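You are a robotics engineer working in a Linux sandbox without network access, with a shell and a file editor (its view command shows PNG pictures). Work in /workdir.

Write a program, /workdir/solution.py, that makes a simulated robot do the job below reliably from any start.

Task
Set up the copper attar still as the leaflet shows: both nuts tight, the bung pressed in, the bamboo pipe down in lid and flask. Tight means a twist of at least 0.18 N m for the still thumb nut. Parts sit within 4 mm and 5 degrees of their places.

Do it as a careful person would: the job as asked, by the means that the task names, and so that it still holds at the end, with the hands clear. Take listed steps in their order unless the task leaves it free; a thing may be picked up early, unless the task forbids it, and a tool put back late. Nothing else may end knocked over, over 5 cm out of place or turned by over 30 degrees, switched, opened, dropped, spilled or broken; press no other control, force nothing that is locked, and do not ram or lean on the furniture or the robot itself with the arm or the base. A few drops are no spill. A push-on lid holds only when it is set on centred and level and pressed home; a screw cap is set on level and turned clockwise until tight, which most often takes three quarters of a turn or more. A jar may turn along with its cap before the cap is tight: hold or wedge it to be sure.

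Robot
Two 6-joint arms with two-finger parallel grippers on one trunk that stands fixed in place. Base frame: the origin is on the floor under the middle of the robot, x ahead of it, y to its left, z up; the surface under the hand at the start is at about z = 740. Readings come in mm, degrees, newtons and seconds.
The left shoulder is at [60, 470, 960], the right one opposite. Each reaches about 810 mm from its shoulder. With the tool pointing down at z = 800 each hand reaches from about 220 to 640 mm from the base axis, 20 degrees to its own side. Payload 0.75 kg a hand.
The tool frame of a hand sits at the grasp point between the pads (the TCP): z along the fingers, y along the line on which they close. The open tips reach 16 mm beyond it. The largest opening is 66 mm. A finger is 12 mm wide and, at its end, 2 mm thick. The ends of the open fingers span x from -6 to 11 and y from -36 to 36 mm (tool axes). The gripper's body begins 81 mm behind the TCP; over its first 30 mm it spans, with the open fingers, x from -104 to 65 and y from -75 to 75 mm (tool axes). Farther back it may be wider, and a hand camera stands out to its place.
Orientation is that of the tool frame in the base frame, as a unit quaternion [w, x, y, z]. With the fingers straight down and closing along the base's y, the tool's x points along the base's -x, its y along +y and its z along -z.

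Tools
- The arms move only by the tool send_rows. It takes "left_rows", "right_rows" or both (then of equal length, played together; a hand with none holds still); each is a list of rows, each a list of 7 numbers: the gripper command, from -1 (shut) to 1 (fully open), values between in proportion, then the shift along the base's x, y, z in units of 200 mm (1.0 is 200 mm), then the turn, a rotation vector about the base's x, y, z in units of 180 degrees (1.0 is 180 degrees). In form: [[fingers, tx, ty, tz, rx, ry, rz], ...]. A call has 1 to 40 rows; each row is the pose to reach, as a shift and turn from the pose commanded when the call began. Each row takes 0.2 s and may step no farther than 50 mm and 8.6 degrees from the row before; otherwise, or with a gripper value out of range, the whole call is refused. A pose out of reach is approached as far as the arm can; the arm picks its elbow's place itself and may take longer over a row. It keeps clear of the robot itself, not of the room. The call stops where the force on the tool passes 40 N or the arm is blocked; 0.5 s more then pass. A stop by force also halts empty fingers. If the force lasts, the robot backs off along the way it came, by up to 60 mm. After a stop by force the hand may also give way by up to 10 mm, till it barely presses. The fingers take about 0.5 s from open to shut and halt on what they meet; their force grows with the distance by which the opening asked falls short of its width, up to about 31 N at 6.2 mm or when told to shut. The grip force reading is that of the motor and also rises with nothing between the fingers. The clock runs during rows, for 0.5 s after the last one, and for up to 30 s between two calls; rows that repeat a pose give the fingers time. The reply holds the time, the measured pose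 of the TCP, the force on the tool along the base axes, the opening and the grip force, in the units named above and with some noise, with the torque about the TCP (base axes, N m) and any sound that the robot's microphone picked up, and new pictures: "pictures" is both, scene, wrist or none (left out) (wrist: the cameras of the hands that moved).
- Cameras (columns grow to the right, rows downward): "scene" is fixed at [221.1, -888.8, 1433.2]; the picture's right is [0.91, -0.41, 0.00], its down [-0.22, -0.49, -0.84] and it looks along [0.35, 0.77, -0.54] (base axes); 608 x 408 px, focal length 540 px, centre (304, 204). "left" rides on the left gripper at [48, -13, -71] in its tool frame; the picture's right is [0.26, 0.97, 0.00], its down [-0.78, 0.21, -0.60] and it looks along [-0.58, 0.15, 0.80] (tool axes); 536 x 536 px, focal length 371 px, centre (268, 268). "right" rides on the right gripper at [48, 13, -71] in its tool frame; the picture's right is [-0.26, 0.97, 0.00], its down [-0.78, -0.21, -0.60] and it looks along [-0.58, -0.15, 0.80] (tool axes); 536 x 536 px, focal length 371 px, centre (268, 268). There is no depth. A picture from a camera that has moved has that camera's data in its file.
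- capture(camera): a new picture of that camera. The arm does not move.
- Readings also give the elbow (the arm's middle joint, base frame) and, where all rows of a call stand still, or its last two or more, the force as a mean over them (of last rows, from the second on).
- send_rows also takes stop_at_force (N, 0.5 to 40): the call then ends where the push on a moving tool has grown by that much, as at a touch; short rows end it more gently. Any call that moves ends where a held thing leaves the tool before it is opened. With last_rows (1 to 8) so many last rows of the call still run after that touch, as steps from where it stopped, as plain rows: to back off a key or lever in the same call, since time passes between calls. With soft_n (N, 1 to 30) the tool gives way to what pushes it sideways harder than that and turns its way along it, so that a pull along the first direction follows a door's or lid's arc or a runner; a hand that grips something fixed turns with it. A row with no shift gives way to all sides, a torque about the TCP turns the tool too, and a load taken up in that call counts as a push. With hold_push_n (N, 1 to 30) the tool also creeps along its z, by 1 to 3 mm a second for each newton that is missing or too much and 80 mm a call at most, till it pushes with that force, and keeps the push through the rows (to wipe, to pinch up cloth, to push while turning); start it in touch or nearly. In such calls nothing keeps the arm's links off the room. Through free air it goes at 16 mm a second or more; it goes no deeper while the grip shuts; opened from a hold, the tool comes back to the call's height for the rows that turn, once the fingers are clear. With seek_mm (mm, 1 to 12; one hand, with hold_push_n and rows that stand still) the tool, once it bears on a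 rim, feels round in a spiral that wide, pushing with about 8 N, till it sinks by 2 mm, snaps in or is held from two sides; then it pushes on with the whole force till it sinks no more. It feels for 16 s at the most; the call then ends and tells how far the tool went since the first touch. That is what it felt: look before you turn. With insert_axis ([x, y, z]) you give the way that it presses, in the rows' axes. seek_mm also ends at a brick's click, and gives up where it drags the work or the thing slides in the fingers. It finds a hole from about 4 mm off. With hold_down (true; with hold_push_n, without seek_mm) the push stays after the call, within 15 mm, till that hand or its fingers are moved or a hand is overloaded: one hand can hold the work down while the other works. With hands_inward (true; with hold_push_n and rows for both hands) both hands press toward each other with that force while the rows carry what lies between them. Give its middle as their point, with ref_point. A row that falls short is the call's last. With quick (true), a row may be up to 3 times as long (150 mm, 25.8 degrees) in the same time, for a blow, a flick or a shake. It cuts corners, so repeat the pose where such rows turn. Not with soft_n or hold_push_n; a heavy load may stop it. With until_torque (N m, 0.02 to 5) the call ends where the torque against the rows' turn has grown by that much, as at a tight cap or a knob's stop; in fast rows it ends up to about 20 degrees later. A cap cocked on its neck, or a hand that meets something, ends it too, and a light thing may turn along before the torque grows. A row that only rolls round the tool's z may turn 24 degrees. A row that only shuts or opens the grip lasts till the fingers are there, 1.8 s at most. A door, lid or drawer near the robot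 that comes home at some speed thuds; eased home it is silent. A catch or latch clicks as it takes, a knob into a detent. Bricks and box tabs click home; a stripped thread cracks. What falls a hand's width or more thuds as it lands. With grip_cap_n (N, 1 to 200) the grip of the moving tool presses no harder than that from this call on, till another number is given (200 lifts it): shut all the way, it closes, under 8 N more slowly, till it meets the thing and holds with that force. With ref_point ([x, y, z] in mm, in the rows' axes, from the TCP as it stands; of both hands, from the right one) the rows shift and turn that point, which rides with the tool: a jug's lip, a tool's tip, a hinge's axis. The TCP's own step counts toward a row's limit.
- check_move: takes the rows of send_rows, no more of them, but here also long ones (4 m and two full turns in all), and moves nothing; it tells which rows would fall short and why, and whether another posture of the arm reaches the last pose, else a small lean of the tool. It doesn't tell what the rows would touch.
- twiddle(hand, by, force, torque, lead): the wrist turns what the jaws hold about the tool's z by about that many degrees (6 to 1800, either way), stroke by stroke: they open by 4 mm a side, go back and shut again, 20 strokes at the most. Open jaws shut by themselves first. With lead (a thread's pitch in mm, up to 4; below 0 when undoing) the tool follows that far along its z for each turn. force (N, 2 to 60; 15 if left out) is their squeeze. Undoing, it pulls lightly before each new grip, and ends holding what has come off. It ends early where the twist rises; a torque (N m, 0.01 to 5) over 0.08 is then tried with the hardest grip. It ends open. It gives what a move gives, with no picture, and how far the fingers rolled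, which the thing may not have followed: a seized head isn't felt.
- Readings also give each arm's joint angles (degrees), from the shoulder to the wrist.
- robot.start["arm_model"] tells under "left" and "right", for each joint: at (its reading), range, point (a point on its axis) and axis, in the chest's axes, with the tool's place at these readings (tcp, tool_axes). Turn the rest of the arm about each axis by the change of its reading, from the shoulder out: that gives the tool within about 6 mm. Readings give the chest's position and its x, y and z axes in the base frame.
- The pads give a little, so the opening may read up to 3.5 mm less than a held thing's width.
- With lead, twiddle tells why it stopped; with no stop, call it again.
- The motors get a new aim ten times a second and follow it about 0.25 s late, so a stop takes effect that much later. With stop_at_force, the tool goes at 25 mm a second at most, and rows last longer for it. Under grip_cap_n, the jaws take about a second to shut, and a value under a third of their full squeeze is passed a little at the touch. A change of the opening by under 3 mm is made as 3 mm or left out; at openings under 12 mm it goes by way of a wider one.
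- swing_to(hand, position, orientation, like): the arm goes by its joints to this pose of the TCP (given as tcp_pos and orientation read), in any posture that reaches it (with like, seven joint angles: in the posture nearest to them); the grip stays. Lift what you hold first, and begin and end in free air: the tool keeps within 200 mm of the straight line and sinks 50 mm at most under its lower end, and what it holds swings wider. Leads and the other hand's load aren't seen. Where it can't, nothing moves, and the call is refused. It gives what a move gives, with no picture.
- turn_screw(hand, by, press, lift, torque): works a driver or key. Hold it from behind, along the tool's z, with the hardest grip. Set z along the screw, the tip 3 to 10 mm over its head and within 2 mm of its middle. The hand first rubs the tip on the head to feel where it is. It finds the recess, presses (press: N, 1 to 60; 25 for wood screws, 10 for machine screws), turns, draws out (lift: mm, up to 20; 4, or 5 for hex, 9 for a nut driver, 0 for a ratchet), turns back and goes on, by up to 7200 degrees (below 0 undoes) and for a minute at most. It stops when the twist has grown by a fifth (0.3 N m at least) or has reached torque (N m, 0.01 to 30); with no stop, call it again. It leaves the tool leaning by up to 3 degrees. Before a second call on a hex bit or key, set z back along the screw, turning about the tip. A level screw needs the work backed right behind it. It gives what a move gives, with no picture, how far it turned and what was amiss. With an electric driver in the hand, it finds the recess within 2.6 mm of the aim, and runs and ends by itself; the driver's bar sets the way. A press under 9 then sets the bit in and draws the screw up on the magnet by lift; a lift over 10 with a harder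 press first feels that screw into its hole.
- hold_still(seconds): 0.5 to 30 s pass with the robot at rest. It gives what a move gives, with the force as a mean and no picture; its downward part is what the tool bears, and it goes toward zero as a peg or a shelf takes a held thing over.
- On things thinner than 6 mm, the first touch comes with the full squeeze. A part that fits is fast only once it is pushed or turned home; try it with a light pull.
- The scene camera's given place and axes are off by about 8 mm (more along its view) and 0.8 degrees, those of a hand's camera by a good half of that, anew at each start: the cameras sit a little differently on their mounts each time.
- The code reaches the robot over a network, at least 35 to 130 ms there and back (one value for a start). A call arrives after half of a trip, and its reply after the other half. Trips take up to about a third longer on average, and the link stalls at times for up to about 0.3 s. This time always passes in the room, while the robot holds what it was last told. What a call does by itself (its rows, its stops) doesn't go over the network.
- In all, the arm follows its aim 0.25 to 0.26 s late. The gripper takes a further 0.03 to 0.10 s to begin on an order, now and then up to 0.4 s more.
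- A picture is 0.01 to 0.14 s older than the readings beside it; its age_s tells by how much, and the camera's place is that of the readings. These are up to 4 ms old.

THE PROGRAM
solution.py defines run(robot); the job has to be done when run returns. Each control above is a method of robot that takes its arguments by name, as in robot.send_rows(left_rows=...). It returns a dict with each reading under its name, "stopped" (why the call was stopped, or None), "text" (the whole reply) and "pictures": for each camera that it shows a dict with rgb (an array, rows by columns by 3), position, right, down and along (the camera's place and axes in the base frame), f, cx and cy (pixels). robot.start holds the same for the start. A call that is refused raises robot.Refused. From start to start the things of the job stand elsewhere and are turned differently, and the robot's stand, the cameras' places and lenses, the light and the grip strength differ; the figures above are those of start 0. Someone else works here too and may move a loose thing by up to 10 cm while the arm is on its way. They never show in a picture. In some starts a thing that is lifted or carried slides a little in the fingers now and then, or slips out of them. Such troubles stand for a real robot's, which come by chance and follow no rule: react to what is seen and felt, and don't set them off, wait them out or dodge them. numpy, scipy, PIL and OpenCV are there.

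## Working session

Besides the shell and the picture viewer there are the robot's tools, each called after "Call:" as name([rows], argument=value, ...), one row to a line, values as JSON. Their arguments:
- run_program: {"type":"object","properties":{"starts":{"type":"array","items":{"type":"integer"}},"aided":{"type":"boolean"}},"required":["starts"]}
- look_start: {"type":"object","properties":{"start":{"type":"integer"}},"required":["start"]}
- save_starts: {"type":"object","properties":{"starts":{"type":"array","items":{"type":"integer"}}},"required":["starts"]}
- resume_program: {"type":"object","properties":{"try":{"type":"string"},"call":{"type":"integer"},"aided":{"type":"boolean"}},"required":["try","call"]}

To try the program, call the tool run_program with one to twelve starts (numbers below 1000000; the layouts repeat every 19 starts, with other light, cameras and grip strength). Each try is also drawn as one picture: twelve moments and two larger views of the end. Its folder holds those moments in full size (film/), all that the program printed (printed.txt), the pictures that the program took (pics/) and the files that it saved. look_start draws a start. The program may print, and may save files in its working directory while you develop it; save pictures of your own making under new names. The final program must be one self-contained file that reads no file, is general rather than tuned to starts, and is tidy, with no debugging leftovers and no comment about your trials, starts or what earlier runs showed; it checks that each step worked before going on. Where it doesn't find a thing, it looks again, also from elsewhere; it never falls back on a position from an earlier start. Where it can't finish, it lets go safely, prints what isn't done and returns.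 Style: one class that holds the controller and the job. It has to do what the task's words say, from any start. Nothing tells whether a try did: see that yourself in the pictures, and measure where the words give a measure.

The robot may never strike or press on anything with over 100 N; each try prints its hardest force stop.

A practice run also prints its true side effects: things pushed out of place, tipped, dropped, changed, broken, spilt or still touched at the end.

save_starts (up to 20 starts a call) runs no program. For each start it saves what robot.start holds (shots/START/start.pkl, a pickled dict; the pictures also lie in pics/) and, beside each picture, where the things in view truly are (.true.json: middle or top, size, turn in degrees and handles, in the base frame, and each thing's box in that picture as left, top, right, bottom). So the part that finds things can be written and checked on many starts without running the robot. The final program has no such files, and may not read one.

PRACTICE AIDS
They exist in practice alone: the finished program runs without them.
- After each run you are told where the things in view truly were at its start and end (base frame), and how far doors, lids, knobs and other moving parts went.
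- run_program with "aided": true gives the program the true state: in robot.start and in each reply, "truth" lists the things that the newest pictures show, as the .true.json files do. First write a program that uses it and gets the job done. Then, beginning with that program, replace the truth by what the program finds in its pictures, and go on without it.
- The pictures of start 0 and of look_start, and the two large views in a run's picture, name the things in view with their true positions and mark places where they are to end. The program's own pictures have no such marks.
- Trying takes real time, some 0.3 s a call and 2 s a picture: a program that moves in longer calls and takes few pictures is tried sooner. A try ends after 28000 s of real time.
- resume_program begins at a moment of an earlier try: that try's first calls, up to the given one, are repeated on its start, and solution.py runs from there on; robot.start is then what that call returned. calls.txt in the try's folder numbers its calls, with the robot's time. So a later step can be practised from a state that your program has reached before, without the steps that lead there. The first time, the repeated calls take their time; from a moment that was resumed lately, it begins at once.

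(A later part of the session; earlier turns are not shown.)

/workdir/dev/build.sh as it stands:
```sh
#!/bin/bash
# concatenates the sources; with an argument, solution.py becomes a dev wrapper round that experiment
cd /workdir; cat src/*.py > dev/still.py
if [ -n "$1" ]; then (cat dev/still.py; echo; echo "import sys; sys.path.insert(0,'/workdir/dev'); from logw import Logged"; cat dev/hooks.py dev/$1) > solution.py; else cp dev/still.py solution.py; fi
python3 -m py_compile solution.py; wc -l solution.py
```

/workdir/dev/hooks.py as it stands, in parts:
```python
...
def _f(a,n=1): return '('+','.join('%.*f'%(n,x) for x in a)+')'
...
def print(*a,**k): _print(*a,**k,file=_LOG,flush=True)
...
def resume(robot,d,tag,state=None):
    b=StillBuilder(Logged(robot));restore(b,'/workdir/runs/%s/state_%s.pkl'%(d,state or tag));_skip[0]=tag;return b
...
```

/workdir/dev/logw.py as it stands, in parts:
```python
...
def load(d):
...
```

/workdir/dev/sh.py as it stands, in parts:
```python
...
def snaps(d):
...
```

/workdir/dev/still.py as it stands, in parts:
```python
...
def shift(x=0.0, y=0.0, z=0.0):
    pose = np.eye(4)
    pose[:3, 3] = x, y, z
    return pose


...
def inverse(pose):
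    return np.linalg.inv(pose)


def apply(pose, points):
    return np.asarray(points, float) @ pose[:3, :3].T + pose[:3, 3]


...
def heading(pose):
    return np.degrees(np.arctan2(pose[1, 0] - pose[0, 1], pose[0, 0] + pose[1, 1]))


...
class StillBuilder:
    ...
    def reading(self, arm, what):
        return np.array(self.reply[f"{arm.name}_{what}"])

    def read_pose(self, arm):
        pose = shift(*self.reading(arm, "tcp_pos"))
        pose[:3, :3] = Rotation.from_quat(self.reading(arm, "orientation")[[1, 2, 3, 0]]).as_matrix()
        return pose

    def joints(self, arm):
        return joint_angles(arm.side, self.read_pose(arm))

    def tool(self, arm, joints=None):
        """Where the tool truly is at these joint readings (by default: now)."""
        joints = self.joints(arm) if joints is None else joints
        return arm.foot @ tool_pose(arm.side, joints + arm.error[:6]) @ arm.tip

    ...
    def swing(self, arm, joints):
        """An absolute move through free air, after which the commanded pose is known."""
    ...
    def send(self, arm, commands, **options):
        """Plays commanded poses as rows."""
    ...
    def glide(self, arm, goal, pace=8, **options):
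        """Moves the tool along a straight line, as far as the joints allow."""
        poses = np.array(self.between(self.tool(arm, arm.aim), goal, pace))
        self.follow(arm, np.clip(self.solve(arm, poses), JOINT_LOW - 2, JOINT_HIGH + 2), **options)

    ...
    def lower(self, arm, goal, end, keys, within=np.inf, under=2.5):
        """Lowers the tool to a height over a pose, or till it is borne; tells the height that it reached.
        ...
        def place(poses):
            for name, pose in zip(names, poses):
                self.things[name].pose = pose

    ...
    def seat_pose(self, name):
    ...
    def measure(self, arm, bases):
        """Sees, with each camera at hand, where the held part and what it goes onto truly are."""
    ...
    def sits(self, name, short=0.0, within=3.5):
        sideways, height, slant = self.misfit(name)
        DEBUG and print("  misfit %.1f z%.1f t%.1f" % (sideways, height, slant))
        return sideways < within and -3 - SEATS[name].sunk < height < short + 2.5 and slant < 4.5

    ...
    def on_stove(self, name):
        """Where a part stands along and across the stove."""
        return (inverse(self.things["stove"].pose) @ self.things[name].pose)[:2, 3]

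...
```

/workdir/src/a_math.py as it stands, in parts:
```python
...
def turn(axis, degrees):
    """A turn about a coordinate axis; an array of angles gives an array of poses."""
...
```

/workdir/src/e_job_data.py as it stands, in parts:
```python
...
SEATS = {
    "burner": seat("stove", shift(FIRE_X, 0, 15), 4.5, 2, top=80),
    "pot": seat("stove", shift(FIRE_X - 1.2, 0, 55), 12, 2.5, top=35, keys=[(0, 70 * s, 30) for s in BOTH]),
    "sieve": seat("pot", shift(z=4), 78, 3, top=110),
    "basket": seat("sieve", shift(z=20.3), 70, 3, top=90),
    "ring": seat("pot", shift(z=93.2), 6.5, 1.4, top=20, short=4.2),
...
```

```bash
cd /workdir; sed -n '/saved insta_nut 1/,$p' runs/045_start4/dev.txt | cut -c1-420
```

```text
== saved insta_nut 1 call 426 t=782 cpu 183
  close#433 nut 1 True 0.97
  misfit 108.2 z-157.5 t0.5
 plan nut 1 left cost 2.2 tilt 4 w 25.5 at (318,137,740) lean 0 
  confirm#438 0.92 33.5/2.2 17.4/0.4 9.5/1.4 7.3/1.2 6.3/1.6 |  confirm#444 0.92 3.2/1.8 -0.4/0.6 |  gap 24.9
  lid [0.91, 0.89]  pot [0.82, 0.81]  nut 1 [0.7, 0.89]  hold#457 (1.2,-0.4,-0.8,-0.2,-2.3,1.6)
 31.9/0.6 28.4/0.9 28.2/0.7 26.2/0.9 |  lid [0.91, 0.88]  pot [0.82, 0.79]  nut 1 [0.93, 0.9]  hold#463 (1.1,-0.4,-0.9,-0.3,-2.1,1.6)
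 24.9/1.0 22.9/1.2 19.6/0.8 19.5/2.0 19.5/2.0 19.2/2.1 18.9/0.2 | 10.5/0.4 8.5/0.2 8.5/0.4!1 8.3/0.7!6 8.3/0.7!7 |  lid [0.9, 0.87]  pot [0.78, 0.73]  nut 1 [0.89, 0.9]  hold#477 (1.0,-0.6,-1.1,-1.0,-4.5,-0.2)
  misfit 0.2 z8.6 t2.5
  pot [0.81, 0.85]  nut 1 [0.93, 0.91]  misfit 0.5 z7.7 t2.2
  inspect#486 0.94 True

== saved insta_nut 2 call 486 t=906 cpu 206
  close#498 nut 2 True 0.88
  misfit 472.4 z-154.0 t0.6
 plan nut 2 right cost 13.3 tilt 16 w 25.5 at (293,-246,741) lean 0 via(246,72)
  confirm#504 0.89 32.7/1.7 16.0/0.7 10.6/0.9 6.8/2.4 6.1/2.4 5.7/0.8 |  confirm#511 0.93 3.5/1.1 0.6/0.7 |Setback: the right arm stopped: stopped in row 5 (right hand): the held thing left the tool; the commanded pose is now the measured one.
  close#526 nut 2 True 0.21
  misfit 468.8 z-131.5 t177.7
Setback: no grasp takes the nut 2 to its place.
  close#535 nut 2 True 0.90
  misfit 469.2 z-154.1 t0.6
 plan nut 2 right cost 12.8 tilt 4 w 25.5 at (293,-242,741) lean 0 via(246,72)
  confirm#540 0.83 32.5/1.6 17.2/1.0 10.6/0.9 7.6/1.9 4.6/2.8 4.8/1.2 |  confirm#547 0.94 2.4/1.4 -0.5/2.3 -0.3/0.8 |  gap 24.4
  nut 2 [0.84, 0.83]  hold#554 (1.7,-0.0,-0.5,-0.0,0.0,0.1)
 24.0/1.3 10.1/1.6 6.3/1.1 2.5/1.5 | 1.5/1.2!3 | plan nut 2 left cost 4.5 tilt 21 w 25.5 at (246,72,740) lean 0 
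  confirm#571 0.72 32.8/1.0 19.1/3.2 11.9/2.3 7.7/0.4 6.2/1.2 |  confirm#577 0.61 2.0/1.2 0.0/0.5 |  gap 24.4
  lid [0.86, 0.88]  pot [0.84, 0.83]  nut 2 [0.83, 0.83]  hold#590 (-0.4,-0.0,-1.5,-0.6,1.0,-1.1)
 33.9/3.1 30.4/0.7 29.3/1.2 29.3/0.5 27.2/0.2 27.2/0.2 24.2/0.8 |  lid [0.87, 0.86]  pot [0.85, 0.78]  nut 2 [0.78, 0.78]  hold#599 (-0.8,-0.1,-0.6,-0.7,0.1,-2.5)
 22.4/2.4 20.1/1.8 21.1/1.4 20.0/0.3 | 14.3/1.2!6 13.9/1.9!6 |  lid [0.76, 0.82]  pot [0.81, 0.8]  nut 2 [0.83, 0.79]  hold#607 (-0.8,-0.1,-0.6,-0.7,0.3,-2.5)
  misfit 1.1 z13.9 t0.6
  lid [0.58, 0.77]  pot [0.47, 0.81]  nut 2 [0.82, 0.78]  hold#610 (-0.9,-0.1,-0.7,-0.7,0.2,-2.5)
 |  lid [0.85, 0.78]  pot [0.87, 0.82]  nut 2 [0.86, 0.8]  hold#612 (-0.9,-0.1,-0.8,-0.7,0.0,-2.5)
 27.8/3.1 18.7/1.0 19.6/1.7 19.6/1.7 19.8/1.0 19.8/1.0 20.0/0.4 | 17.0/1.7 16.9/2.1!1 16.9/2.0!2 |  lid [0.86, 0.84]  pot [0.87, 0.82]  nut 2 [0.89, 0.81]  hold#624 (-0.9,-0.1,-0.8,-0.7,-0.1,-2.5)
  misfit 2.0 z16.8 t1.4
  lid [0.86, 0.76]  pot [0.78, 0.77]  nut 2 [0.87, 0.72]  hold#627 (-0.9,-0.1,-0.8,-0.7,-0.1,-2.4)
 43.5/3.1 37.8/2.6 29.8/0.3 25.1/0.2 |  lid [0.87, 0.83]  pot [0.84, 0.81]  nut 2 [0.9, 0.85]  hold#633 (-0.9,-0.0,-0.9,-0.7,-0.3,-2.5)
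 22.3/0.8 17.0/0.1 15.6/2.6 20.2/1.5 22.9/0.6 23.6/2.8 22.1/1.5 16.6/0.3 18.6/1.6 18.6/1.6 19.6/0.4 | 16.5/3.9!5 16.6/3.7!3 |  lid [0.85, 0.84]  pot [0.86, 0.83]  nut 2 [0.86, 0.82]  hold#648 (-0.9,-0.1,-0.8,-0.7,-0.6,-2.4)
  misfit 3.8 z16.6 t1.1
  lid [0.86, 0.86]  pot [0.77, 0.76]  nut 2 [0.84, 0.77]  hold#651 (-0.9,-0.1,-0.9,-0.7,-0.8,-2.4)
 36.4/3.5 34.7/4.0 26.6/0.9 |  lid [0.83, 0.8]  pot [0.77, 0.75]  nut 2 [0.86, 0.83]  hold#656 (-0.9,-0.0,-0.9,-0.7,-1.0,-2.4)
 19.9/0.8 10.9/1.9 14.6/3.2 25.5/0.7 21.4/2.0 19.9/0.4 | 16.5/0.4 16.5/0.7!4 |  lid [0.74, 0.82]  pot [0.79, 0.77]  nut 2 [0.81, 0.74]  hold#666 (-0.8,-0.0,-0.9,-0.7,-1.1,-2.5)
  misfit 1.5 z16.4 t0.3
  lid [0.83, 0.82]  pot [0.75, 0.83]  nut 2 [0.8, 0.83]  hold#669 (-0.5,0.0,-1.2,-0.5,-0.6,-1.2)
 34.9/3.5 28.1/0.8 26.6/0.9 |  lid [0.86, 0.85]  pot [0.87, 0.85]  nut 2 [0.79, 0.78]  hold#674 (-0.5,0.0,-1.3,-0.5,-0.7,-1.2)
 25.3/0.7 23.2/1.1 22.7/0.5 22.7/0.8 18.5/0.2 | 18.1/1.8!7 |  lid [0.76, 0.82]  pot [0.82, 0.84]  nut 2 [0.81, 0.73]  hold#682 (-0.6,0.0,-1.2,-0.5,-0.8,-1.2)
  misfit 0.3 z18.4 t0.8
Setback: the nut 2 doesn't go into its seat.
 24.9/2.9 11.1/1.1 4.9/2.0 3.9/0.7 2.5/0.5 | -0.3/1.6!4 -0.4/0.5!8 -0.6/0.2!13 |Not done: install nut 2, clamp lid, install tub, install flask, install bung, press home bung, line up flask, install pipe.
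```

```bash
cd /workdir/dev; cat logw.py sh.py; grep -nE "^ *(51[0-9])\b" ../runs/045_start4/calls.txt | cut -c1-250
```

```text
import pickle, os, numpy as np
class Logged:
    """dev wrapper: logs all calls and replies (pictures without pixels) to log.pkl"""
    def __init__(s,robot):
        s._r=robot; s.start=robot.start; s.Refused=robot.Refused; s.n=0
        s._f=open('log.pkl','wb'); s._put('start',{},robot.start)
    def _put(s,name,kw,r):
        r=dict(r)
        if r.get('pictures'):
            import cv2
            r['pictures']={k:{a:(b if a!='rgb' else cv2.imencode('.png',b[...,::-1],[cv2.IMWRITE_PNG_COMPRESSION,1])[1]) for a,b in v.items()} for k,v in r['pictures'].items()}
        pickle.dump((s.n,name,kw,r),s._f); s._f.flush()
    def __getattr__(s,name):
        f=getattr(s._r,name)
        def g(**kw):
            r=f(**kw)
            if name!='check_move': s.n+=1
            s._put(name,kw,r); return r
        return g
def load(d):
    import cv2,glob
    if isinstance(d,int): d=glob.glob('/workdir/runs/%03d_*'%d)[0]
    out=[]
    with open(d+'/log.pkl','rb') as f:
        while True:
            try: e=pickle.load(f)
            except EOFError: break
            for v in (e[3].get('pictures') or {}).values(): v['rgb']=np.ascontiguousarray(cv2.imdecode(v['rgb'],1)[...,::-1])
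            out.append(e)
    return out
"""sh.py run call... : overlays of the snapshots"""
from off import *
def snaps(d):
    d='/workdir/runs/'+d;f=open(d+'/views.pkl','rb');pics={e[0]:e[3]['pictures'] for e in load(d) if e[1]=='capture'};out={}
    while True:
        try: tag,n,s,vs=pickle.load(f)
        except EOFError: return out
        b=StillBuilder(Record(start={}))
        for a,x in zip(b.arms,s['arms']): vars(a).update(x)
        for k,p in s['things'].items(): b.suppose(k,p)
        vars(b).update(s['rest'])
        for c,a,q,gap,lens,bl in vs:
            v=Record(arm=b.arms[a=='right'],joints=q,gap=gap,lens=lens,rgb=pics[c][a]['rgb'],tag=tag,n=c,distances={},blinds=[Record(shape=x,pose=p) for x,p in zip((FOREARM_SHAPE,HAND_SHAPE,FINGER_SHAPE,FINGER_SHAPE),bl)]);out[c]=(b,v)
if __name__=='__main__':
    ims=[];lab=[];sc=float(os.environ.get('SC',1))
    for a in sys.argv[1:]:
        if 'start' in a: S=snaps(a);continue
        b,v=S[max(k for k in S if k<=int(a))];b.develop(v);ims.append(draw(b,v,sc));lab.append('%d %s'%(v.n,v.tag))
    mont(ims,'../v/m.png',int(os.environ.get('C',3)),1,lab)
510:510 993.3 s send_rows
511:511 993.5 s capture
512:512 994.6 s send_rows
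513:513 995.6 s send_rows
514:514 996.9 s send_rows
515:515 998.3 s send_rows
516:516 1000.3 s send_rows
517:517 1001.7 s send_rows
518:518 1003.0 s send_rows
519:519 1005.6 s send_rows
```

```bash
cd /workdir/dev; SC=1 C=4 python3 sh.py 045_start4 598 650
```

```text
(no output)
```

```bash
cd /workdir/dev; SC=1 C=3 python3 sh.py 045_start4 511 525 526 606 607 682; python3 - <<'E'
from logw import load
L=load('/workdir/runs/045_start4')
for e in L:
    if 512<=e[0]<=517: print(e[0],e[1],{k:(v if not k.endswith('rows') else [round(r[0],2) for r in v]) for k,v in e[2].items()},e[3].get('right_finger_gap'),e[3].get('right_finger_force'),e[3].get('right_tcp_pos'),e[3].get('stopped'),e[3].get('heard'))
E
```

```text
512 send_rows {'right_rows': [0.08, 0.08]} 36.1 0.0 [294.6, -258.9, 769.5] None None
513 send_rows {'right_rows': [0.08, 0.08]} 36.1 0.0 [294.7, -258.0, 766.6] None None
514 send_rows {'right_rows': [-0.14, -0.14, -0.14]} 29.1 0.1 [296.2, -256.3, 766.8] None None
515 send_rows {'right_rows': [-1.0, -1.0, -1.0]} 24.9 32.6 [296.2, -256.3, 766.8] None None
516 send_rows {'right_rows': [-1.0, -1.0, -1.0, -1.0, -1.0, -1.0, -1.0, -1.0, -1.0, -1.0]} 0.0 25.6 [294.2, -258.1, 786.8] stopped in row 5 (right hand): the held thing left the tool; the commanded pose is now the measured one None
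517 send_rows {'right_rows': [-0.88, -0.88, -0.88]} 3.9 0.1 [294.3, -257.8, 786.8] None None
```

View /workdir/v/m.png

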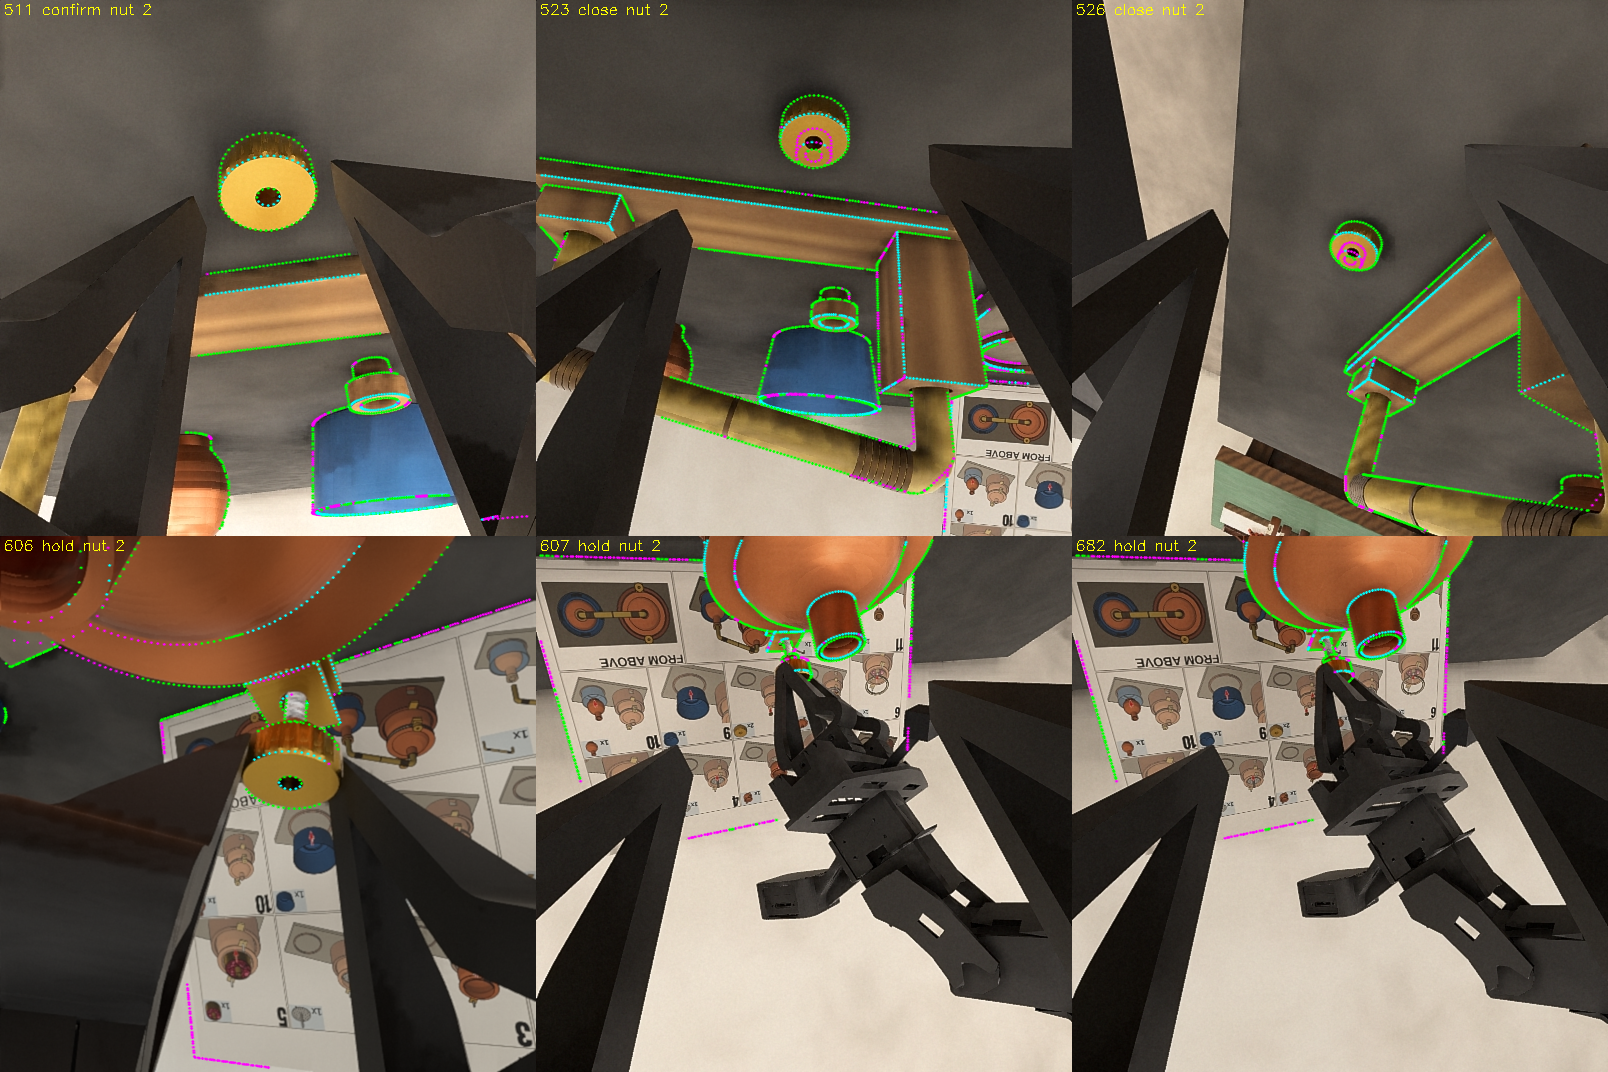

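```bash
cd /workdir/dev; sed -n 75,159p ../src/a_math.py; cat > r1.py <<'E'
from sh import *
d=sys.argv[1];a0,a1=int(sys.argv[2]),int(sys.argv[3]);name=sys.argv[4]
S=snaps(d);L=load('/workdir/runs/'+d)
for e in L:
    if a0<=e[0]<=a1 and e[1]=='send_rows':
        b,v=S[max(k for k in S if k<=e[0])];b.reply=e[3];arm=[a for a in b.arms if a.held][0]
        o=(b.tool(arm)@arm.in_hand)[:3,3]-b.seat_pose(name)[:3,3];q=b.joints(arm)
        R=turn(Z,-q[0])[:3,:3]
        print(e[0],len(e[2][arm.name+'_rows']),np.round(R@o,1),np.round(q,2),np.round(R@b.reading(arm,'wrist_force'),1))
E
python3 r1.py 045_start4 600 682 'nut 2'
```

```text
def unit(vectors):
    return vectors / np.maximum(length(vectors), 1e-9)[..., None]


def steps_between(first, last):
    return np.linspace(first, last, abs(last - first) + 1).round().astype(int)


def lean(pose):
    return np.degrees(np.arccos(np.clip(pose[..., 2, 2], -1, 1)))


def heading(pose):
    return np.degrees(np.arctan2(pose[1, 0] - pose[0, 1], pose[0, 0] + pose[1, 1]))


# ---------------------------------------------------------------- the arms

DOWN = turn(Y, 180)
JOINT_AXES = (Z, Y, Y, Z, Y, Z)
UPPER_ARM, ELBOW_OFFSET, FOREARM, HAND = 300.0, 60.0, 300.0, 199.7
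LINKS = (SAME, shift(ELBOW_OFFSET, 0, UPPER_ARM), shift(z=FOREARM), SAME, shift(z=HAND), SAME)
JOINT_LOW = np.array([-170, -100, 27, -165, 14, -170])
JOINT_HIGH = np.array([170, 69, 172, 165, 123, 170])
JOINT_STIFFNESS = np.array([750, 4600, 3960, 1360, 650, 180.0])  # N mm a degree
# How far the readings may be off: the joints' zeros, the arm's foot, the fingers on the wrist.
ARM_ERROR_SPREAD = np.array([1, 1, 1, 3, 3, 3, 4, 4, 1.5, 0.6, 0.6, 0.1, 0.4, 0.3, 0.5, 0.1, 0.2, 0.1])


def shoulder(side):
    return np.array([60.0, 470.0 * side, 960.0])


def joint_frames(side, joints):
    """The frames of the six joints, then that of the tool."""
    frames = [shift(*shoulder(side))]
    for axis, angle, link in zip(JOINT_AXES, joints, LINKS):
        frames.append(frames[-1] @ turn(axis, angle) @ link)
    return frames


def tool_pose(side, joints):
    return joint_frames(side, joints)[-1]


def frame_screws(frame):
    """The motions, as seen at the base's origin, for a mm along and a degree round a frame's axes."""
    axes = frame[:3, :3].T
    return np.vstack([np.c_[axes, 0 * axes], np.radians(np.c_[np.cross(frame[:3, 3], axes), axes])])


def joint_screws(side, joints):
    frames = zip(joint_frames(side, joints), JOINT_AXES)
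    return np.array([frame_screws(frame)[3 + axis] for frame, axis in frames])


def joint_angles(side, pose):
    """Elbow-up joint angles for tool poses; the elbow comes out straight beyond reach."""
    wrist = pose[..., :3, 3] - HAND * pose[..., :3, 2] - shoulder(side)
    upper = np.hypot(UPPER_ARM, ELBOW_OFFSET)
    kink = np.arctan2(ELBOW_OFFSET, UPPER_ARM)
    cosine = (length(wrist) ** 2 - upper ** 2 - FOREARM ** 2) / (2 * upper * FOREARM)
    bend = np.arccos(np.clip(cosine, -1, 1))
    pitch = np.arctan2(length(wrist[..., :2]), wrist[..., 2]) - kink
    pitch = pitch - np.arctan2(FOREARM * np.sin(bend), upper + FOREARM * np.cos(bend))
    arm = np.degrees([np.arctan2(wrist[..., 1], wrist[..., 0]), pitch, bend + kink])
    rest = turn(Y, -arm[1] - arm[2]) @ turn(Z, -arm[0]) @ pose
    twist = np.degrees(np.arctan2(rest[..., 1, 2], rest[..., 0, 2]))
    roll = np.degrees(np.arctan2(rest[..., 2, 1], -rest[..., 2, 0]))
    return np.stack([*arm, twist, lean(rest), roll], axis=-1)


def servo_lag(joints):
    """How far each joint sags under the arm's weight, and how far friction holds it back."""
    lever = np.sin(np.radians([joints[1] + 11.3, joints[1] + joints[2], sum(joints[[1, 2, 4]])]))
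    sag = np.array([0, lever @ (0.93, 1.08, 0.42) - 0.5, 0.63, 0, 0.3 * lever[2], 0])
    return sag, np.array([0.25, 0.44 + 0.46 * lever[0], min(0.5, joints[2] / 130), 0.15, 0.15, 0.4])


def reach_pose(side, swing, radius, height, tilt, yaw):
    """A tool pose in the arm's own terms: swung inward, tilted outward, turned about itself."""
    base = shift(*shoulder(side)[:2]) @ turn(Z, -side * swing) @ shift(radius, 0, height)
    return base @ turn(Y, -tilt) @ turn(Z, side * yaw) @ DOWN


600 3 [-2.4  0.4 22.4] [-33.07  39.34  54.45  -2.81  64.13   8.45] [-13.8  -0.8  -3. ]
601 2 [-1.8  0.1 20.1] [-33.05  39.49  54.62  -2.96  63.77   8.56] [-13.    0.2  -2.8]
602 2 [ 1.4  0.1 21.1] [-33.04  39.52  54.59  -3.02  62.92   8.55] [-6.6 -1.  -0.3]
603 2 [ 0.3  0.  20. ] [-33.02  39.58  54.6   -3.1   63.2    8.54] [-7.2  0.2 -0.1]
604 3 [ 1.2  0.2 14.3] [-33.03  39.62  55.72  -3.06  61.7    8.63] [ 6.6 -0.4  9.2]
605 3 [ 1.7 -0.8 13.9] [-33.11  39.64  55.79  -3.07  61.47   8.3 ] [ 1.3 -0.5  9.1]
608 7 [-1.6  1.6 26.1] [-32.94  40.44  51.59  -3.04  66.65   8.11] [-3.2 -0.3 -5.2]
613 3 [ 2.9 -1.  27.8] [-32.9   40.46  51.52  -3.23  66.03   9.25] [12.5 -0.9  1.5]
614 2 [-0.5 -0.9 18.7] [-32.92  40.37  53.26  -3.16  65.11   9.25] [16.8  0.   0.1]
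615 2 [-1.7 -0.3 19.6] [-32.9   39.59  54.59  -3.06  64.11   9.17] [16.2 -0.1 -0.6]
616 2 [-1.7 -0.1 19.6] [-32.82  39.67  54.43  -3.26  64.29   9.41] [ 3.6 -0.6 -2.4]
617 2 [-1.   0.1 19.8] [-32.83  39.51  54.75  -3.18  63.77   9.33] [ 6.8 -0.1 -1.6]
618 2 [-1.   0.1 19.8] [-32.83  39.51  54.75  -3.18  63.77   9.33] [ 7.5  0.8 -1.4]
619 2 [-0.4  0.  20. ] [-32.8   39.53  54.71  -3.29  63.66   9.39] [ 7.  -0.3 -0.8]
620 3 [ 1.7 -0.1 17. ] [-32.83  39.59  55.32  -3.25  62.39   9.18] [12.5 -0.6  1.9]
621 2 [ 2.1 -0.1 16.9] [-32.81  39.35  55.88  -3.33  61.71   9.3 ] [13.6  0.1  4.3]
622 2 [ 2.  -0.  16.9] [-32.89  38.93  56.74  -3.06  60.84   9.06] [11.8 -0.1  5.4]
625 6 [-0.2  1.2 42.2] [-32.82  38.72  52.04  -2.86  66.56   8.66] [-8.5  0.5 -4.3]
628 3 [ 3.   1.  43.5] [-32.78  39.24  50.97  -3.01  66.72   8.6 ] [-5.  -0.1  0.6]
629 2 [ 2.6  0.4 37.8] [-32.75  39.38  51.77  -3.29  66.     9.11] [ 3.4 -0.2  2.3]
630 3 [ 0.2 -0.2 29.8] [-32.77  39.51  52.87  -3.43  65.49   9.6 ] [-2.4  0.1  1. ]
631 2 [ 0.2 -0.1 25.1] [-32.79  40.06  52.66  -3.32  65.62   9.15] [-5.8  0.5 -0.9]
634 2 [ 0.8  0.1 22.3] [-32.77  40.28  52.83  -3.34  65.24   9.2 ] [ 2.2 -0.8  2.7]
635 2 [-0.  0. 17.] [-32.81  40.39  53.57  -3.26  64.64   9.14] [-3.9 -0.7  0.6]
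636 2 [-2.6  0.1 15.6] [-32.8   40.3   53.86  -3.26  65.03   9.1 ] [-10.9   0.6  -3.4]
637 2 [-1.5 -0.3 20.2] [-32.77  40.25  53.15  -3.46  65.52   9.19] [-10.9  -0.3  -2.9]
638 2 [ 0.4 -0.4 22.9] [-32.79  40.39  52.46  -3.47  65.74   9.67] [-12.2  -0.3  -3. ]
639 2 [ 2.8 -0.  23.6] [-32.75  40.35  52.55  -3.47  64.98   9.78] [ 3.5 -0.1  1.5]
640 2 [ 1.5  0.2 22.1] [-32.76  40.35  52.77  -3.37  65.12   9.48] [-0.6 -0.2  2. ]
641 2 [ 0.3 -0.2 16.6] [-32.76  40.47  53.53  -3.49  64.59   9.66] [ 1.8 -0.2  0.7]
642 2 [-1.6  0.2 18.6] [-32.78  40.41  53.13  -3.31  65.55   9.51] [-14.4  -0.8  -2.3]
643 2 [-1.6  0.1 18.6] [-32.75  40.38  53.2   -3.42  65.48   9.47] [-12.8   0.7  -2.1]
644 2 [ 0.4  0.1 19.6] [-32.78  40.71  52.46  -3.35  65.67   9.41] [-9.6 -0.2 -1.1]
645 3 [ 3.9  0.1 16.5] [-32.77  40.76  53.17  -3.4   63.93   9.32] [ 9.  -0.4  8.4]
646 2 [ 3.7  0.2 16.6] [-32.76  40.22  54.25  -3.42  62.92   9.28] [12.7  0.8  6.2]
649 6 [-1.5 -0.3 38.6] [-32.75  40.03  50.04  -3.43  68.85   9.26] [-1.4 -0.3 -2.5]
652 3 [ 3.5 -0.1 36.4] [-32.73  40.6   49.63  -3.47  67.85   9.11] [-11.9   0.1  -2.2]
653 2 [ 3.9  0.8 34.7] [-32.76  40.82  49.54  -3.13  67.8    9.13] [3.9 0.  3.3]
654 2 [ 0.5  0.7 26.6] [-32.8   40.76  50.98  -3.04  67.24   8.97] [-3.4  0.1  0.5]
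657 3 [ 0.4  0.7 19.9] [-32.75  41.32  51.14  -3.18  66.99   9.14] [2.  0.4 3.1]
658 2 [-1.9  0.2 10.9] [-32.79  41.19  53.02  -3.26  65.58   9.06] [16.5  0.2 -0.5]
659 3 [-3.2  0.6 14.6] [-32.74  41.26  52.1   -3.27  66.92   9.27] [-0.4  0.2 -5.2]
660 3 [ 0.7 -0.1 25.5] [-32.75  41.19  50.36  -3.41  67.75   9.29] [-4.4  0.5 -4.1]
661 2 [ 2.  -0.2 21.4] [-32.76  41.1   51.41  -3.43  66.31   9.26] [16.  -0.2  1.6]
662 2 [-0.4  0.1 19.9] [-32.74  41.21  51.32  -3.4   67.02   9.57] [ 2.2  0.3 -3. ]
663 3 [ 0.1 -0.4 16.5] [-32.73  40.98  52.49  -3.61  65.7    9.75] [13.5 -0.5  3.7]
664 2 [ 0.4 -0.6 16.5] [-32.72  40.7   53.08  -3.69  65.01   9.84] [10.5  0.8  6.6]
667 6 [-0.9 -0.2 36.5] [-32.7   40.65  49.19  -3.36  69.59   9.6 ] [-3.5 -0.7 -5.2]
670 5 [ 3.3  1.4 34.9] [-32.71  40.73  50.03  -2.83  67.74   6.39] [16.3  0.9  0.7]
671 3 [ 0.8  0.3 28.1] [-32.69  40.37  51.92  -3.24  66.51   6.8 ] [17.2  0.2  1.2]
672 2 [ 0.8  0.4 26.6] [-32.68  40.3   52.37  -3.22  66.03   6.82] [15.9 -0.6  1.1]
675 3 [-0.6 -0.3 25.3] [-32.69  40.4   52.33  -3.32  66.41   6.83] [ 6.  -0.1 -0.2]
676 2 [ 1.  -0.2 23.2] [-32.71  40.34  52.97  -3.27  65.29   7.21] [10.3 -0.4  1.5]
677 2 [ 0.4 -0.2 22.7] [-32.69  40.39  52.92  -3.31  65.5    7.12] [ 4.1 -0.3 -0.2]
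678 2 [ 0.8 -0.2 22.7] [-32.72  40.36  53.    -3.25  65.33   6.98] [6.4 0.1 2.6]
679 2 [ 0.2 -0.1 18.5] [-32.69  40.39  53.73  -3.33  64.7    7.18] [7.5 0.3 2.1]
680 3 [ 1.3 -1.2 18.1] [-32.77  40.11  54.45  -3.4   63.63   7.06] [ 6.2 -0.9  9.8]
```

```bash
cd /workdir/dev; cat st.py sub.py; python3 st.py 045_start4 599 gate; cat > x_seek.py <<'E'
def run(robot):
    b=resume(robot,'045_start4','x','gate');name='nut 2';place=SEATS[name];arm=[a for a in b.arms if a.held][0]
    spin=turn(Z,heading(inverse(b.seat_pose(name))@b.things[name].pose))
    goal=lambda:b.seat_pose(name)@spin@inverse(arm.in_hand)
    R=turn(Z,b.joints(arm)[0])[:3,:3]
    off=lambda:_f(R.T@((b.tool(arm)@arm.in_hand)[:3,3]-b.seat_pose(name)[:3,3]))
    for o,F,S in (((1.5,0),3,5),((-1.5,0),3,5),((0,1.5),3,8),((2.5,-1),6,8),((0,0),3,5),((-2,-2),3,12)):
        print('\ntrial',o,F,S,'pot',_f(b.on_stove('pot')))
        b.lower(arm,shift(*R[:2,:2]@o)@goal(),19.5,apply(arm.in_hand,place.keys),0.8,2)
        print(off())
        t=b.reply['time_s']
        b.reply=b.robot.send_rows(**{arm.name+'_rows':[[-1,0,0,0,0,0,0]]*5},hold_push_n=F,seek_mm=S,insert_axis=[0,0,-1])
        print('dt %.1f'%(b.reply['time_s']-t),off(),b.reading(arm,'wrist_force'),b.reply['stopped'],[l for l in b.reply['text'].split('\n') if not l.startswith(('left','right','chest','time'))])
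        b.reply=b.robot.hold_still(seconds=1);print(off(),b.reading(arm,'wrist_force'))
        b.things[name].pose=b.tool(arm)@arm.in_hand
        b.measure(arm,['lid','pot']);b.sits(name,9)
        arm.command,arm.aim=b.read_pose(arm),b.joints(arm)
        b.send(arm,[shift(z=z)@arm.command for z in range(4,60,4)]);print(off())
        b.swing(arm,b.joints(arm));b.glide(arm,shift(z=37)@goal());b.measure(arm,['lid','pot'])
        b.lower(arm,goal(),26,apply(arm.in_hand,place.keys),1.5,6);b.measure(arm,['lid','pot'])
E
./build.sh x_seek.py
```

```text
"st.py run call tag: a snapshot's state as a state file"
import pickle,sys
d='/workdir/runs/'+sys.argv[1];f=open(d+'/views.pkl','rb')
while 1:
    e=pickle.load(f)
    if e[1]==int(sys.argv[2]): pickle.dump(e[2],open(d+'/state_%s.pkl'%sys.argv[3],'wb'));print(e[0]);break
import os
os.chdir('/workdir/src')
def sub(f,a,b,c=1):
    f=[x for x in os.listdir('.') if x.startswith(f) and x.endswith('.py')][0]
    s=open(f).read();assert a in s,(f,a);open(f,'w').write(s.replace(a,b,c))
def cut(f,a,z,b):
    "replace from a up to (not including) z"
    f=[x for x in os.listdir('.') if x.startswith(f) and x.endswith('.py')][0]
    s=open(f).read();i=s.index(a);j=s.index(z,i+1) if z else len(s);open(f,'w').write(s[:i]+b+s[j:])
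hold nut 2
1973 solution.py
```

Call:
resume_program(try="045_start4", call=599)

```text
start 4: the program ran to its end; ended at 1428 s after 130 calls; force stops 0; side effects: st nut2 is still touched; picture: runs/046_start4/film.png
truly, at the start (base frame, mm): clay stove middle [498.0, 46.0, 787.0], turned -91.0 degrees; spirit burner middle [287.0, 463.0, 757.0], turned -21.0 degrees; still pot middle [493.0, 318.0, 800.0], turned -95.0 degrees; steam sieve middle [698.0, 499.0, 785.0], turned 131.0 degrees; petal basket middle [500.0, 447.0, 770.0], turned -84.0 degrees; sealing ring middle [316.0, 132.0, 744.0], turned -98.0 degrees; still lid middle [297.0, 302.0, 766.0], turned 0.0 degrees; cooling tub middle [577.0, -233.0, 772.0], turned 102.0 degrees; receiver flask middle [556.0, -401.0, 802.0], turned 94.0 degrees; bamboo pipe middle [358.0, -272.0, 811.0], turned -97.0 degrees; still thumb nut middle [317.0, 79.0, 756.0], turned -123.0 degrees; still thumb nut middle [287.0, -248.0, 748.0], turned -28.0 degrees; cork bung middle [450.0, -227.0, 752.0], turned -147.0 degrees; nut holder middle [310.0, -15.0, 750.0], turned -90.0 degrees; pipe holder middle [358.0, -272.0, 782.0], turned -97.0 degrees
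truly, at the end (base frame, mm): clay stove middle [498.0, 46.0, 787.0], turned -91.0 degrees; still pot middle [503.0, 133.0, 855.0], turned -92.0 degrees; still lid middle [503.0, 133.0, 923.0], turned -91.0 degrees; cooling tub middle [577.0, -233.0, 772.0], turned 102.0 degrees; receiver flask middle [556.0, -401.0, 802.0], turned 94.0 degrees; bamboo pipe middle [358.0, -272.0, 811.0], turned -97.0 degrees; still thumb nut middle [575.0, 132.0, 940.0], turned -145.0 degrees; cork bung middle [450.0, -227.0, 752.0], turned -147.0 degrees; leaflet middle [774.0, 151.0, 873.0], turned -90.0 degrees; nut holder middle [310.0, -15.0, 750.0], turned -90.0 degrees; pipe holder middle [358.0, -272.0, 782.0], turned -97.0 degrees
```

```bash
cd /workdir; cat runs/046_start4/dev.txt | cut -c1-520 | sed -E 's/(lid|pot|nut 2) \[[^]]*\]//g'
```

```text
trial (1.5, 0) 3 5 pot (-84.2,-1.9)
 18.8/3.0 19.6/1.5 19.8/1.6 19.1/1.4 18.8/1.2 19.2/0.6 |(2.0,-0.4,19.2)
dt 8.7 (-1.2,-0.1,5.8) [ 0.1 -0.1  0.4] stopped in row 5 (left hand): it sank and bears again, or is held from two sides; the commanded pose is now the measured one ['the left tool went since the first touch: [-5.7, 3.8, -10.1]', 'stopped in row 5 (left hand): it sank and bears again, or is held from two sides; the commanded pose is now the measured one']
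(-1.0,-0.4,5.8) [ 0.4 -0.7  2.1]
        hold#10 (0.0,-0.0,-0.0,-0.0,0.0,-0.0)
  misfit 0.4 z6.8 t1.2
(-0.6,0.3,55.2)
        hold#15 (-0.0,-0.0,0.0,-0.0,-0.0,-0.0)
 30.5/2.0 29.8/0.6 27.5/0.8 23.4/0.7 |        hold#21 (0.0,0.0,0.0,-0.0,-0.0,0.0)

trial (-1.5, 0) 3 5 pot (-84.9,-2.8)
 20.7/0.3 19.0/0.4 |(-1.8,0.3,19.0)
dt 18.6 (6.9,2.7,5.7) [-5.2  0.   7. ] None ['the left tool went since the first touch: [7.7, -2.3, -0.6]']
(6.9,2.7,5.7) [-5.   1.2  6.9]
        hold#27 (0.0,-0.0,-0.0,0.0,0.0,-0.0)
  misfit 0.3 z-1.1 t0.2
(-3.2,8.5,34.9)
        hold#32 (0.0,-0.0,0.0,-0.0,0.0,-0.0)
 28.6/0.6 28.4/0.9 28.5/0.8 27.2/1.0 24.2/0.8 |        hold#39 (0.0,-0.0,0.0,0.0,0.0,-0.0)

trial (0, 1.5) 3 8 pot (-82.6,7.3)
 22.3/1.5 21.4/1.0 20.5/0.3 17.5/1.1 17.3/1.9 17.8/2.6 20.6/0.4 21.0/0.6 21.5/1.7 21.1/0.5 19.7/0.7 |(0.7,1.6,19.7)
dt 4.7 (1.5,0.2,-1.5) [ 5.6 -2.8  4.1] stopped in row 5 (left hand): it sank and bears again, or is held from two sides; the commanded pose is now the measured one ['the left tool went since the first touch: [-0.3, -0.5, -7.5]', 'stopped in row 5 (left hand): it sank and bears again, or is held from two sides; the commanded pose is now the measured one']
(1.6,0.2,-1.5) [ 3.4 -2.6  3.2]
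        hold#54 (-0.0,-0.0,0.0,-0.0,-0.0,-0.0)
  misfit 0.7 z0.7 t2.5
(-0.6,0.1,39.3)
        hold#59 (0.0,-0.0,-0.0,0.0,0.0,0.0)
 38.5/5.3 31.5/1.5 27.3/0.6 26.4/0.5!1 |        hold#65 (-0.0,-0.0,-0.0,-0.0,0.0,0.0)

trial (2.5, -1) 6 8 pot (-84.0,8.3)
 15.3/2.6 19.9/1.1 19.9/1.1 20.2/0.8 |(2.5,-1.8,20.2)
dt 6.9 (9.6,-7.3,4.4) [ 4.8 -3.3  0.7] stopped in row 5 (left hand): it sank and bears again, or is held from two sides; the commanded pose is now the measured one ['the left tool went since the first touch: [-0.6, -5.2, -5.9]', 'stopped in row 5 (left hand): it sank and bears again, or is held from two sides; the commanded pose is now the measured one']
(9.7,-7.3,4.5) [ 4.9 -4.1  1.2]
        hold#73 (0.0,-0.0,0.0,0.0,0.0,0.0)
  misfit 12.1 z5.1 t3.5
(8.5,-7.1,45.5)
        hold#78 (0.0,-0.0,-0.0,-0.0,0.0,0.0)
 31.8/0.7 31.9/0.7 28.0/0.8 23.7/1.0 |        hold#84 (0.0,-0.0,-0.0,0.0,-0.0,0.0)

trial (0, 0) 3 5 pot (-82.2,6.7)
 22.4/3.0 23.8/1.2 20.4/1.2 20.3/1.1 17.5/1.2 17.5/1.2 17.9/2.0 18.4/1.3 16.7/0.6 23.2/1.0 20.5/2.1 17.9/0.4 |(0.4,-0.2,17.9)
dt 5.7 (-1.9,1.6,1.2) [ 5.9 -3.9  3.9] stopped in row 5 (left hand): it sank and bears again, or is held from two sides; the commanded pose is now the measured one ['the left tool went since the first touch: [-1.5, 2.8, -9.1]', 'stopped in row 5 (left hand): it sank and bears again, or is held from two sides; the commanded pose is now the measured one']
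(-2.0,1.5,1.2) [ 5.4 -2.3  3.7]
        hold#100 (-0.0,-0.0,-0.0,-0.0,-0.0,-0.0)
  misfit 2.2 z1.3 t0.6
(-2.8,0.4,40.0)
        hold#105 (0.0,-0.0,0.0,0.0,0.0,0.0)
 29.7/0.7 29.2/0.9 29.4/0.7 26.0/0.8 |        hold#111 (0.0,0.0,0.0,-0.0,-0.0,-0.0)

trial (-2, -2) 3 12 pot (-83.9,1.3)
 19.0/2.8 18.9/0.4 |(-1.7,-2.3,18.9)
dt 10.6 (4.8,0.1,-0.6) [ 5.7 -4.1  3.3] stopped in row 5 (left hand): it sank and bears again, or is held from two sides; the commanded pose is now the measured one ['the left tool went since the first touch: [4.9, -0.4, -10.4]', 'stopped in row 5 (left hand): it sank and bears again, or is held from two sides; the commanded pose is now the measured one']
(4.9,0.1,-0.6) [ 5.2 -2.9  3.5]
        hold#117 (0.0,-0.0,0.0,-0.0,0.0,-0.0)
  misfit 0.6 z-0.1 t2.2
(-0.4,0.9,39.4)
        hold#122 (-0.0,-0.0,0.0,0.0,-0.0,0.0)
 29.5/1.8 29.5/0.4 27.8/0.9 26.9/0.3 27.0/0.4 24.3/0.5 |        hold#130 (0.0,0.0,-0.0,-0.0,0.0,-0.0)
```

```bash
cd /workdir/dev; grep -oE "lid \[.*hold#[0-9]+" ../runs/046_start4/dev.txt | sed 's/  */ /g'; SC=1 C=3 python3 sh.py 046_start4 20 26 129 21 27 130
```

```text
lid [0.89, 0.88] pot [0.43, 0.59, 0.57] nut 2 [0.8, 0.81] hold#10
lid [0.89, 0.88] pot [0.81, 0.66] nut 2 [0.85, 0.81] hold#15
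lid [0.88, 0.88] pot [0.88, 0.83] nut 2 [0.87, 0.84] hold#21
lid [0.31, 0.85] pot [0.46, 0.54, 0.62] nut 2 [0.85, 0.77] hold#27
lid [0.69, 0.88] pot [0.51, 0.54, 0.55] nut 2 [0.89, 0.85] hold#32
lid [0.88, 0.78] pot [0.56, 0.57, 0.52] nut 2 [0.87, 0.81] hold#39
lid [0.87, 0.86] pot [0.52, 0.63] nut 2 [0.87, 0.85] hold#54
lid [0.91, 0.88] pot [0.55, 0.5, 0.48] nut 2 [0.89, 0.85] hold#59
lid [0.9, 0.81] pot [0.6, 0.57, 0.54] nut 2 [0.88, 0.79] hold#65
lid [0.88, 0.88] pot [0.63, 0.63] nut 2 [0.88, 0.86] hold#73
lid [0.92, 0.88] pot [0.66, 0.67] nut 2 [0.82, 0.85] hold#78
lid [0.88, 0.86] pot [0.69, 0.56] nut 2 [0.83, 0.84] hold#84
lid [0.75, 0.85] pot [0.78, 0.59] nut 2 [0.9, 0.88] hold#100
lid [0.72, 0.88] pot [0.44, 0.55, 0.55] nut 2 [0.87, 0.8] hold#105
lid [0.87, 0.81] pot [0.65, 0.59] nut 2 [0.9, 0.85] hold#111
lid [0.48, 0.89] pot [0.32, 0.68] nut 2 [0.83, 0.76] hold#117
lid [0.79, 0.87] pot [0.46, 0.56, 0.54] nut 2 [0.79, 0.86] hold#122
lid [0.86, 0.87] pot [0.61, 0.63] nut 2 [0.88, 0.84] hold#130
```

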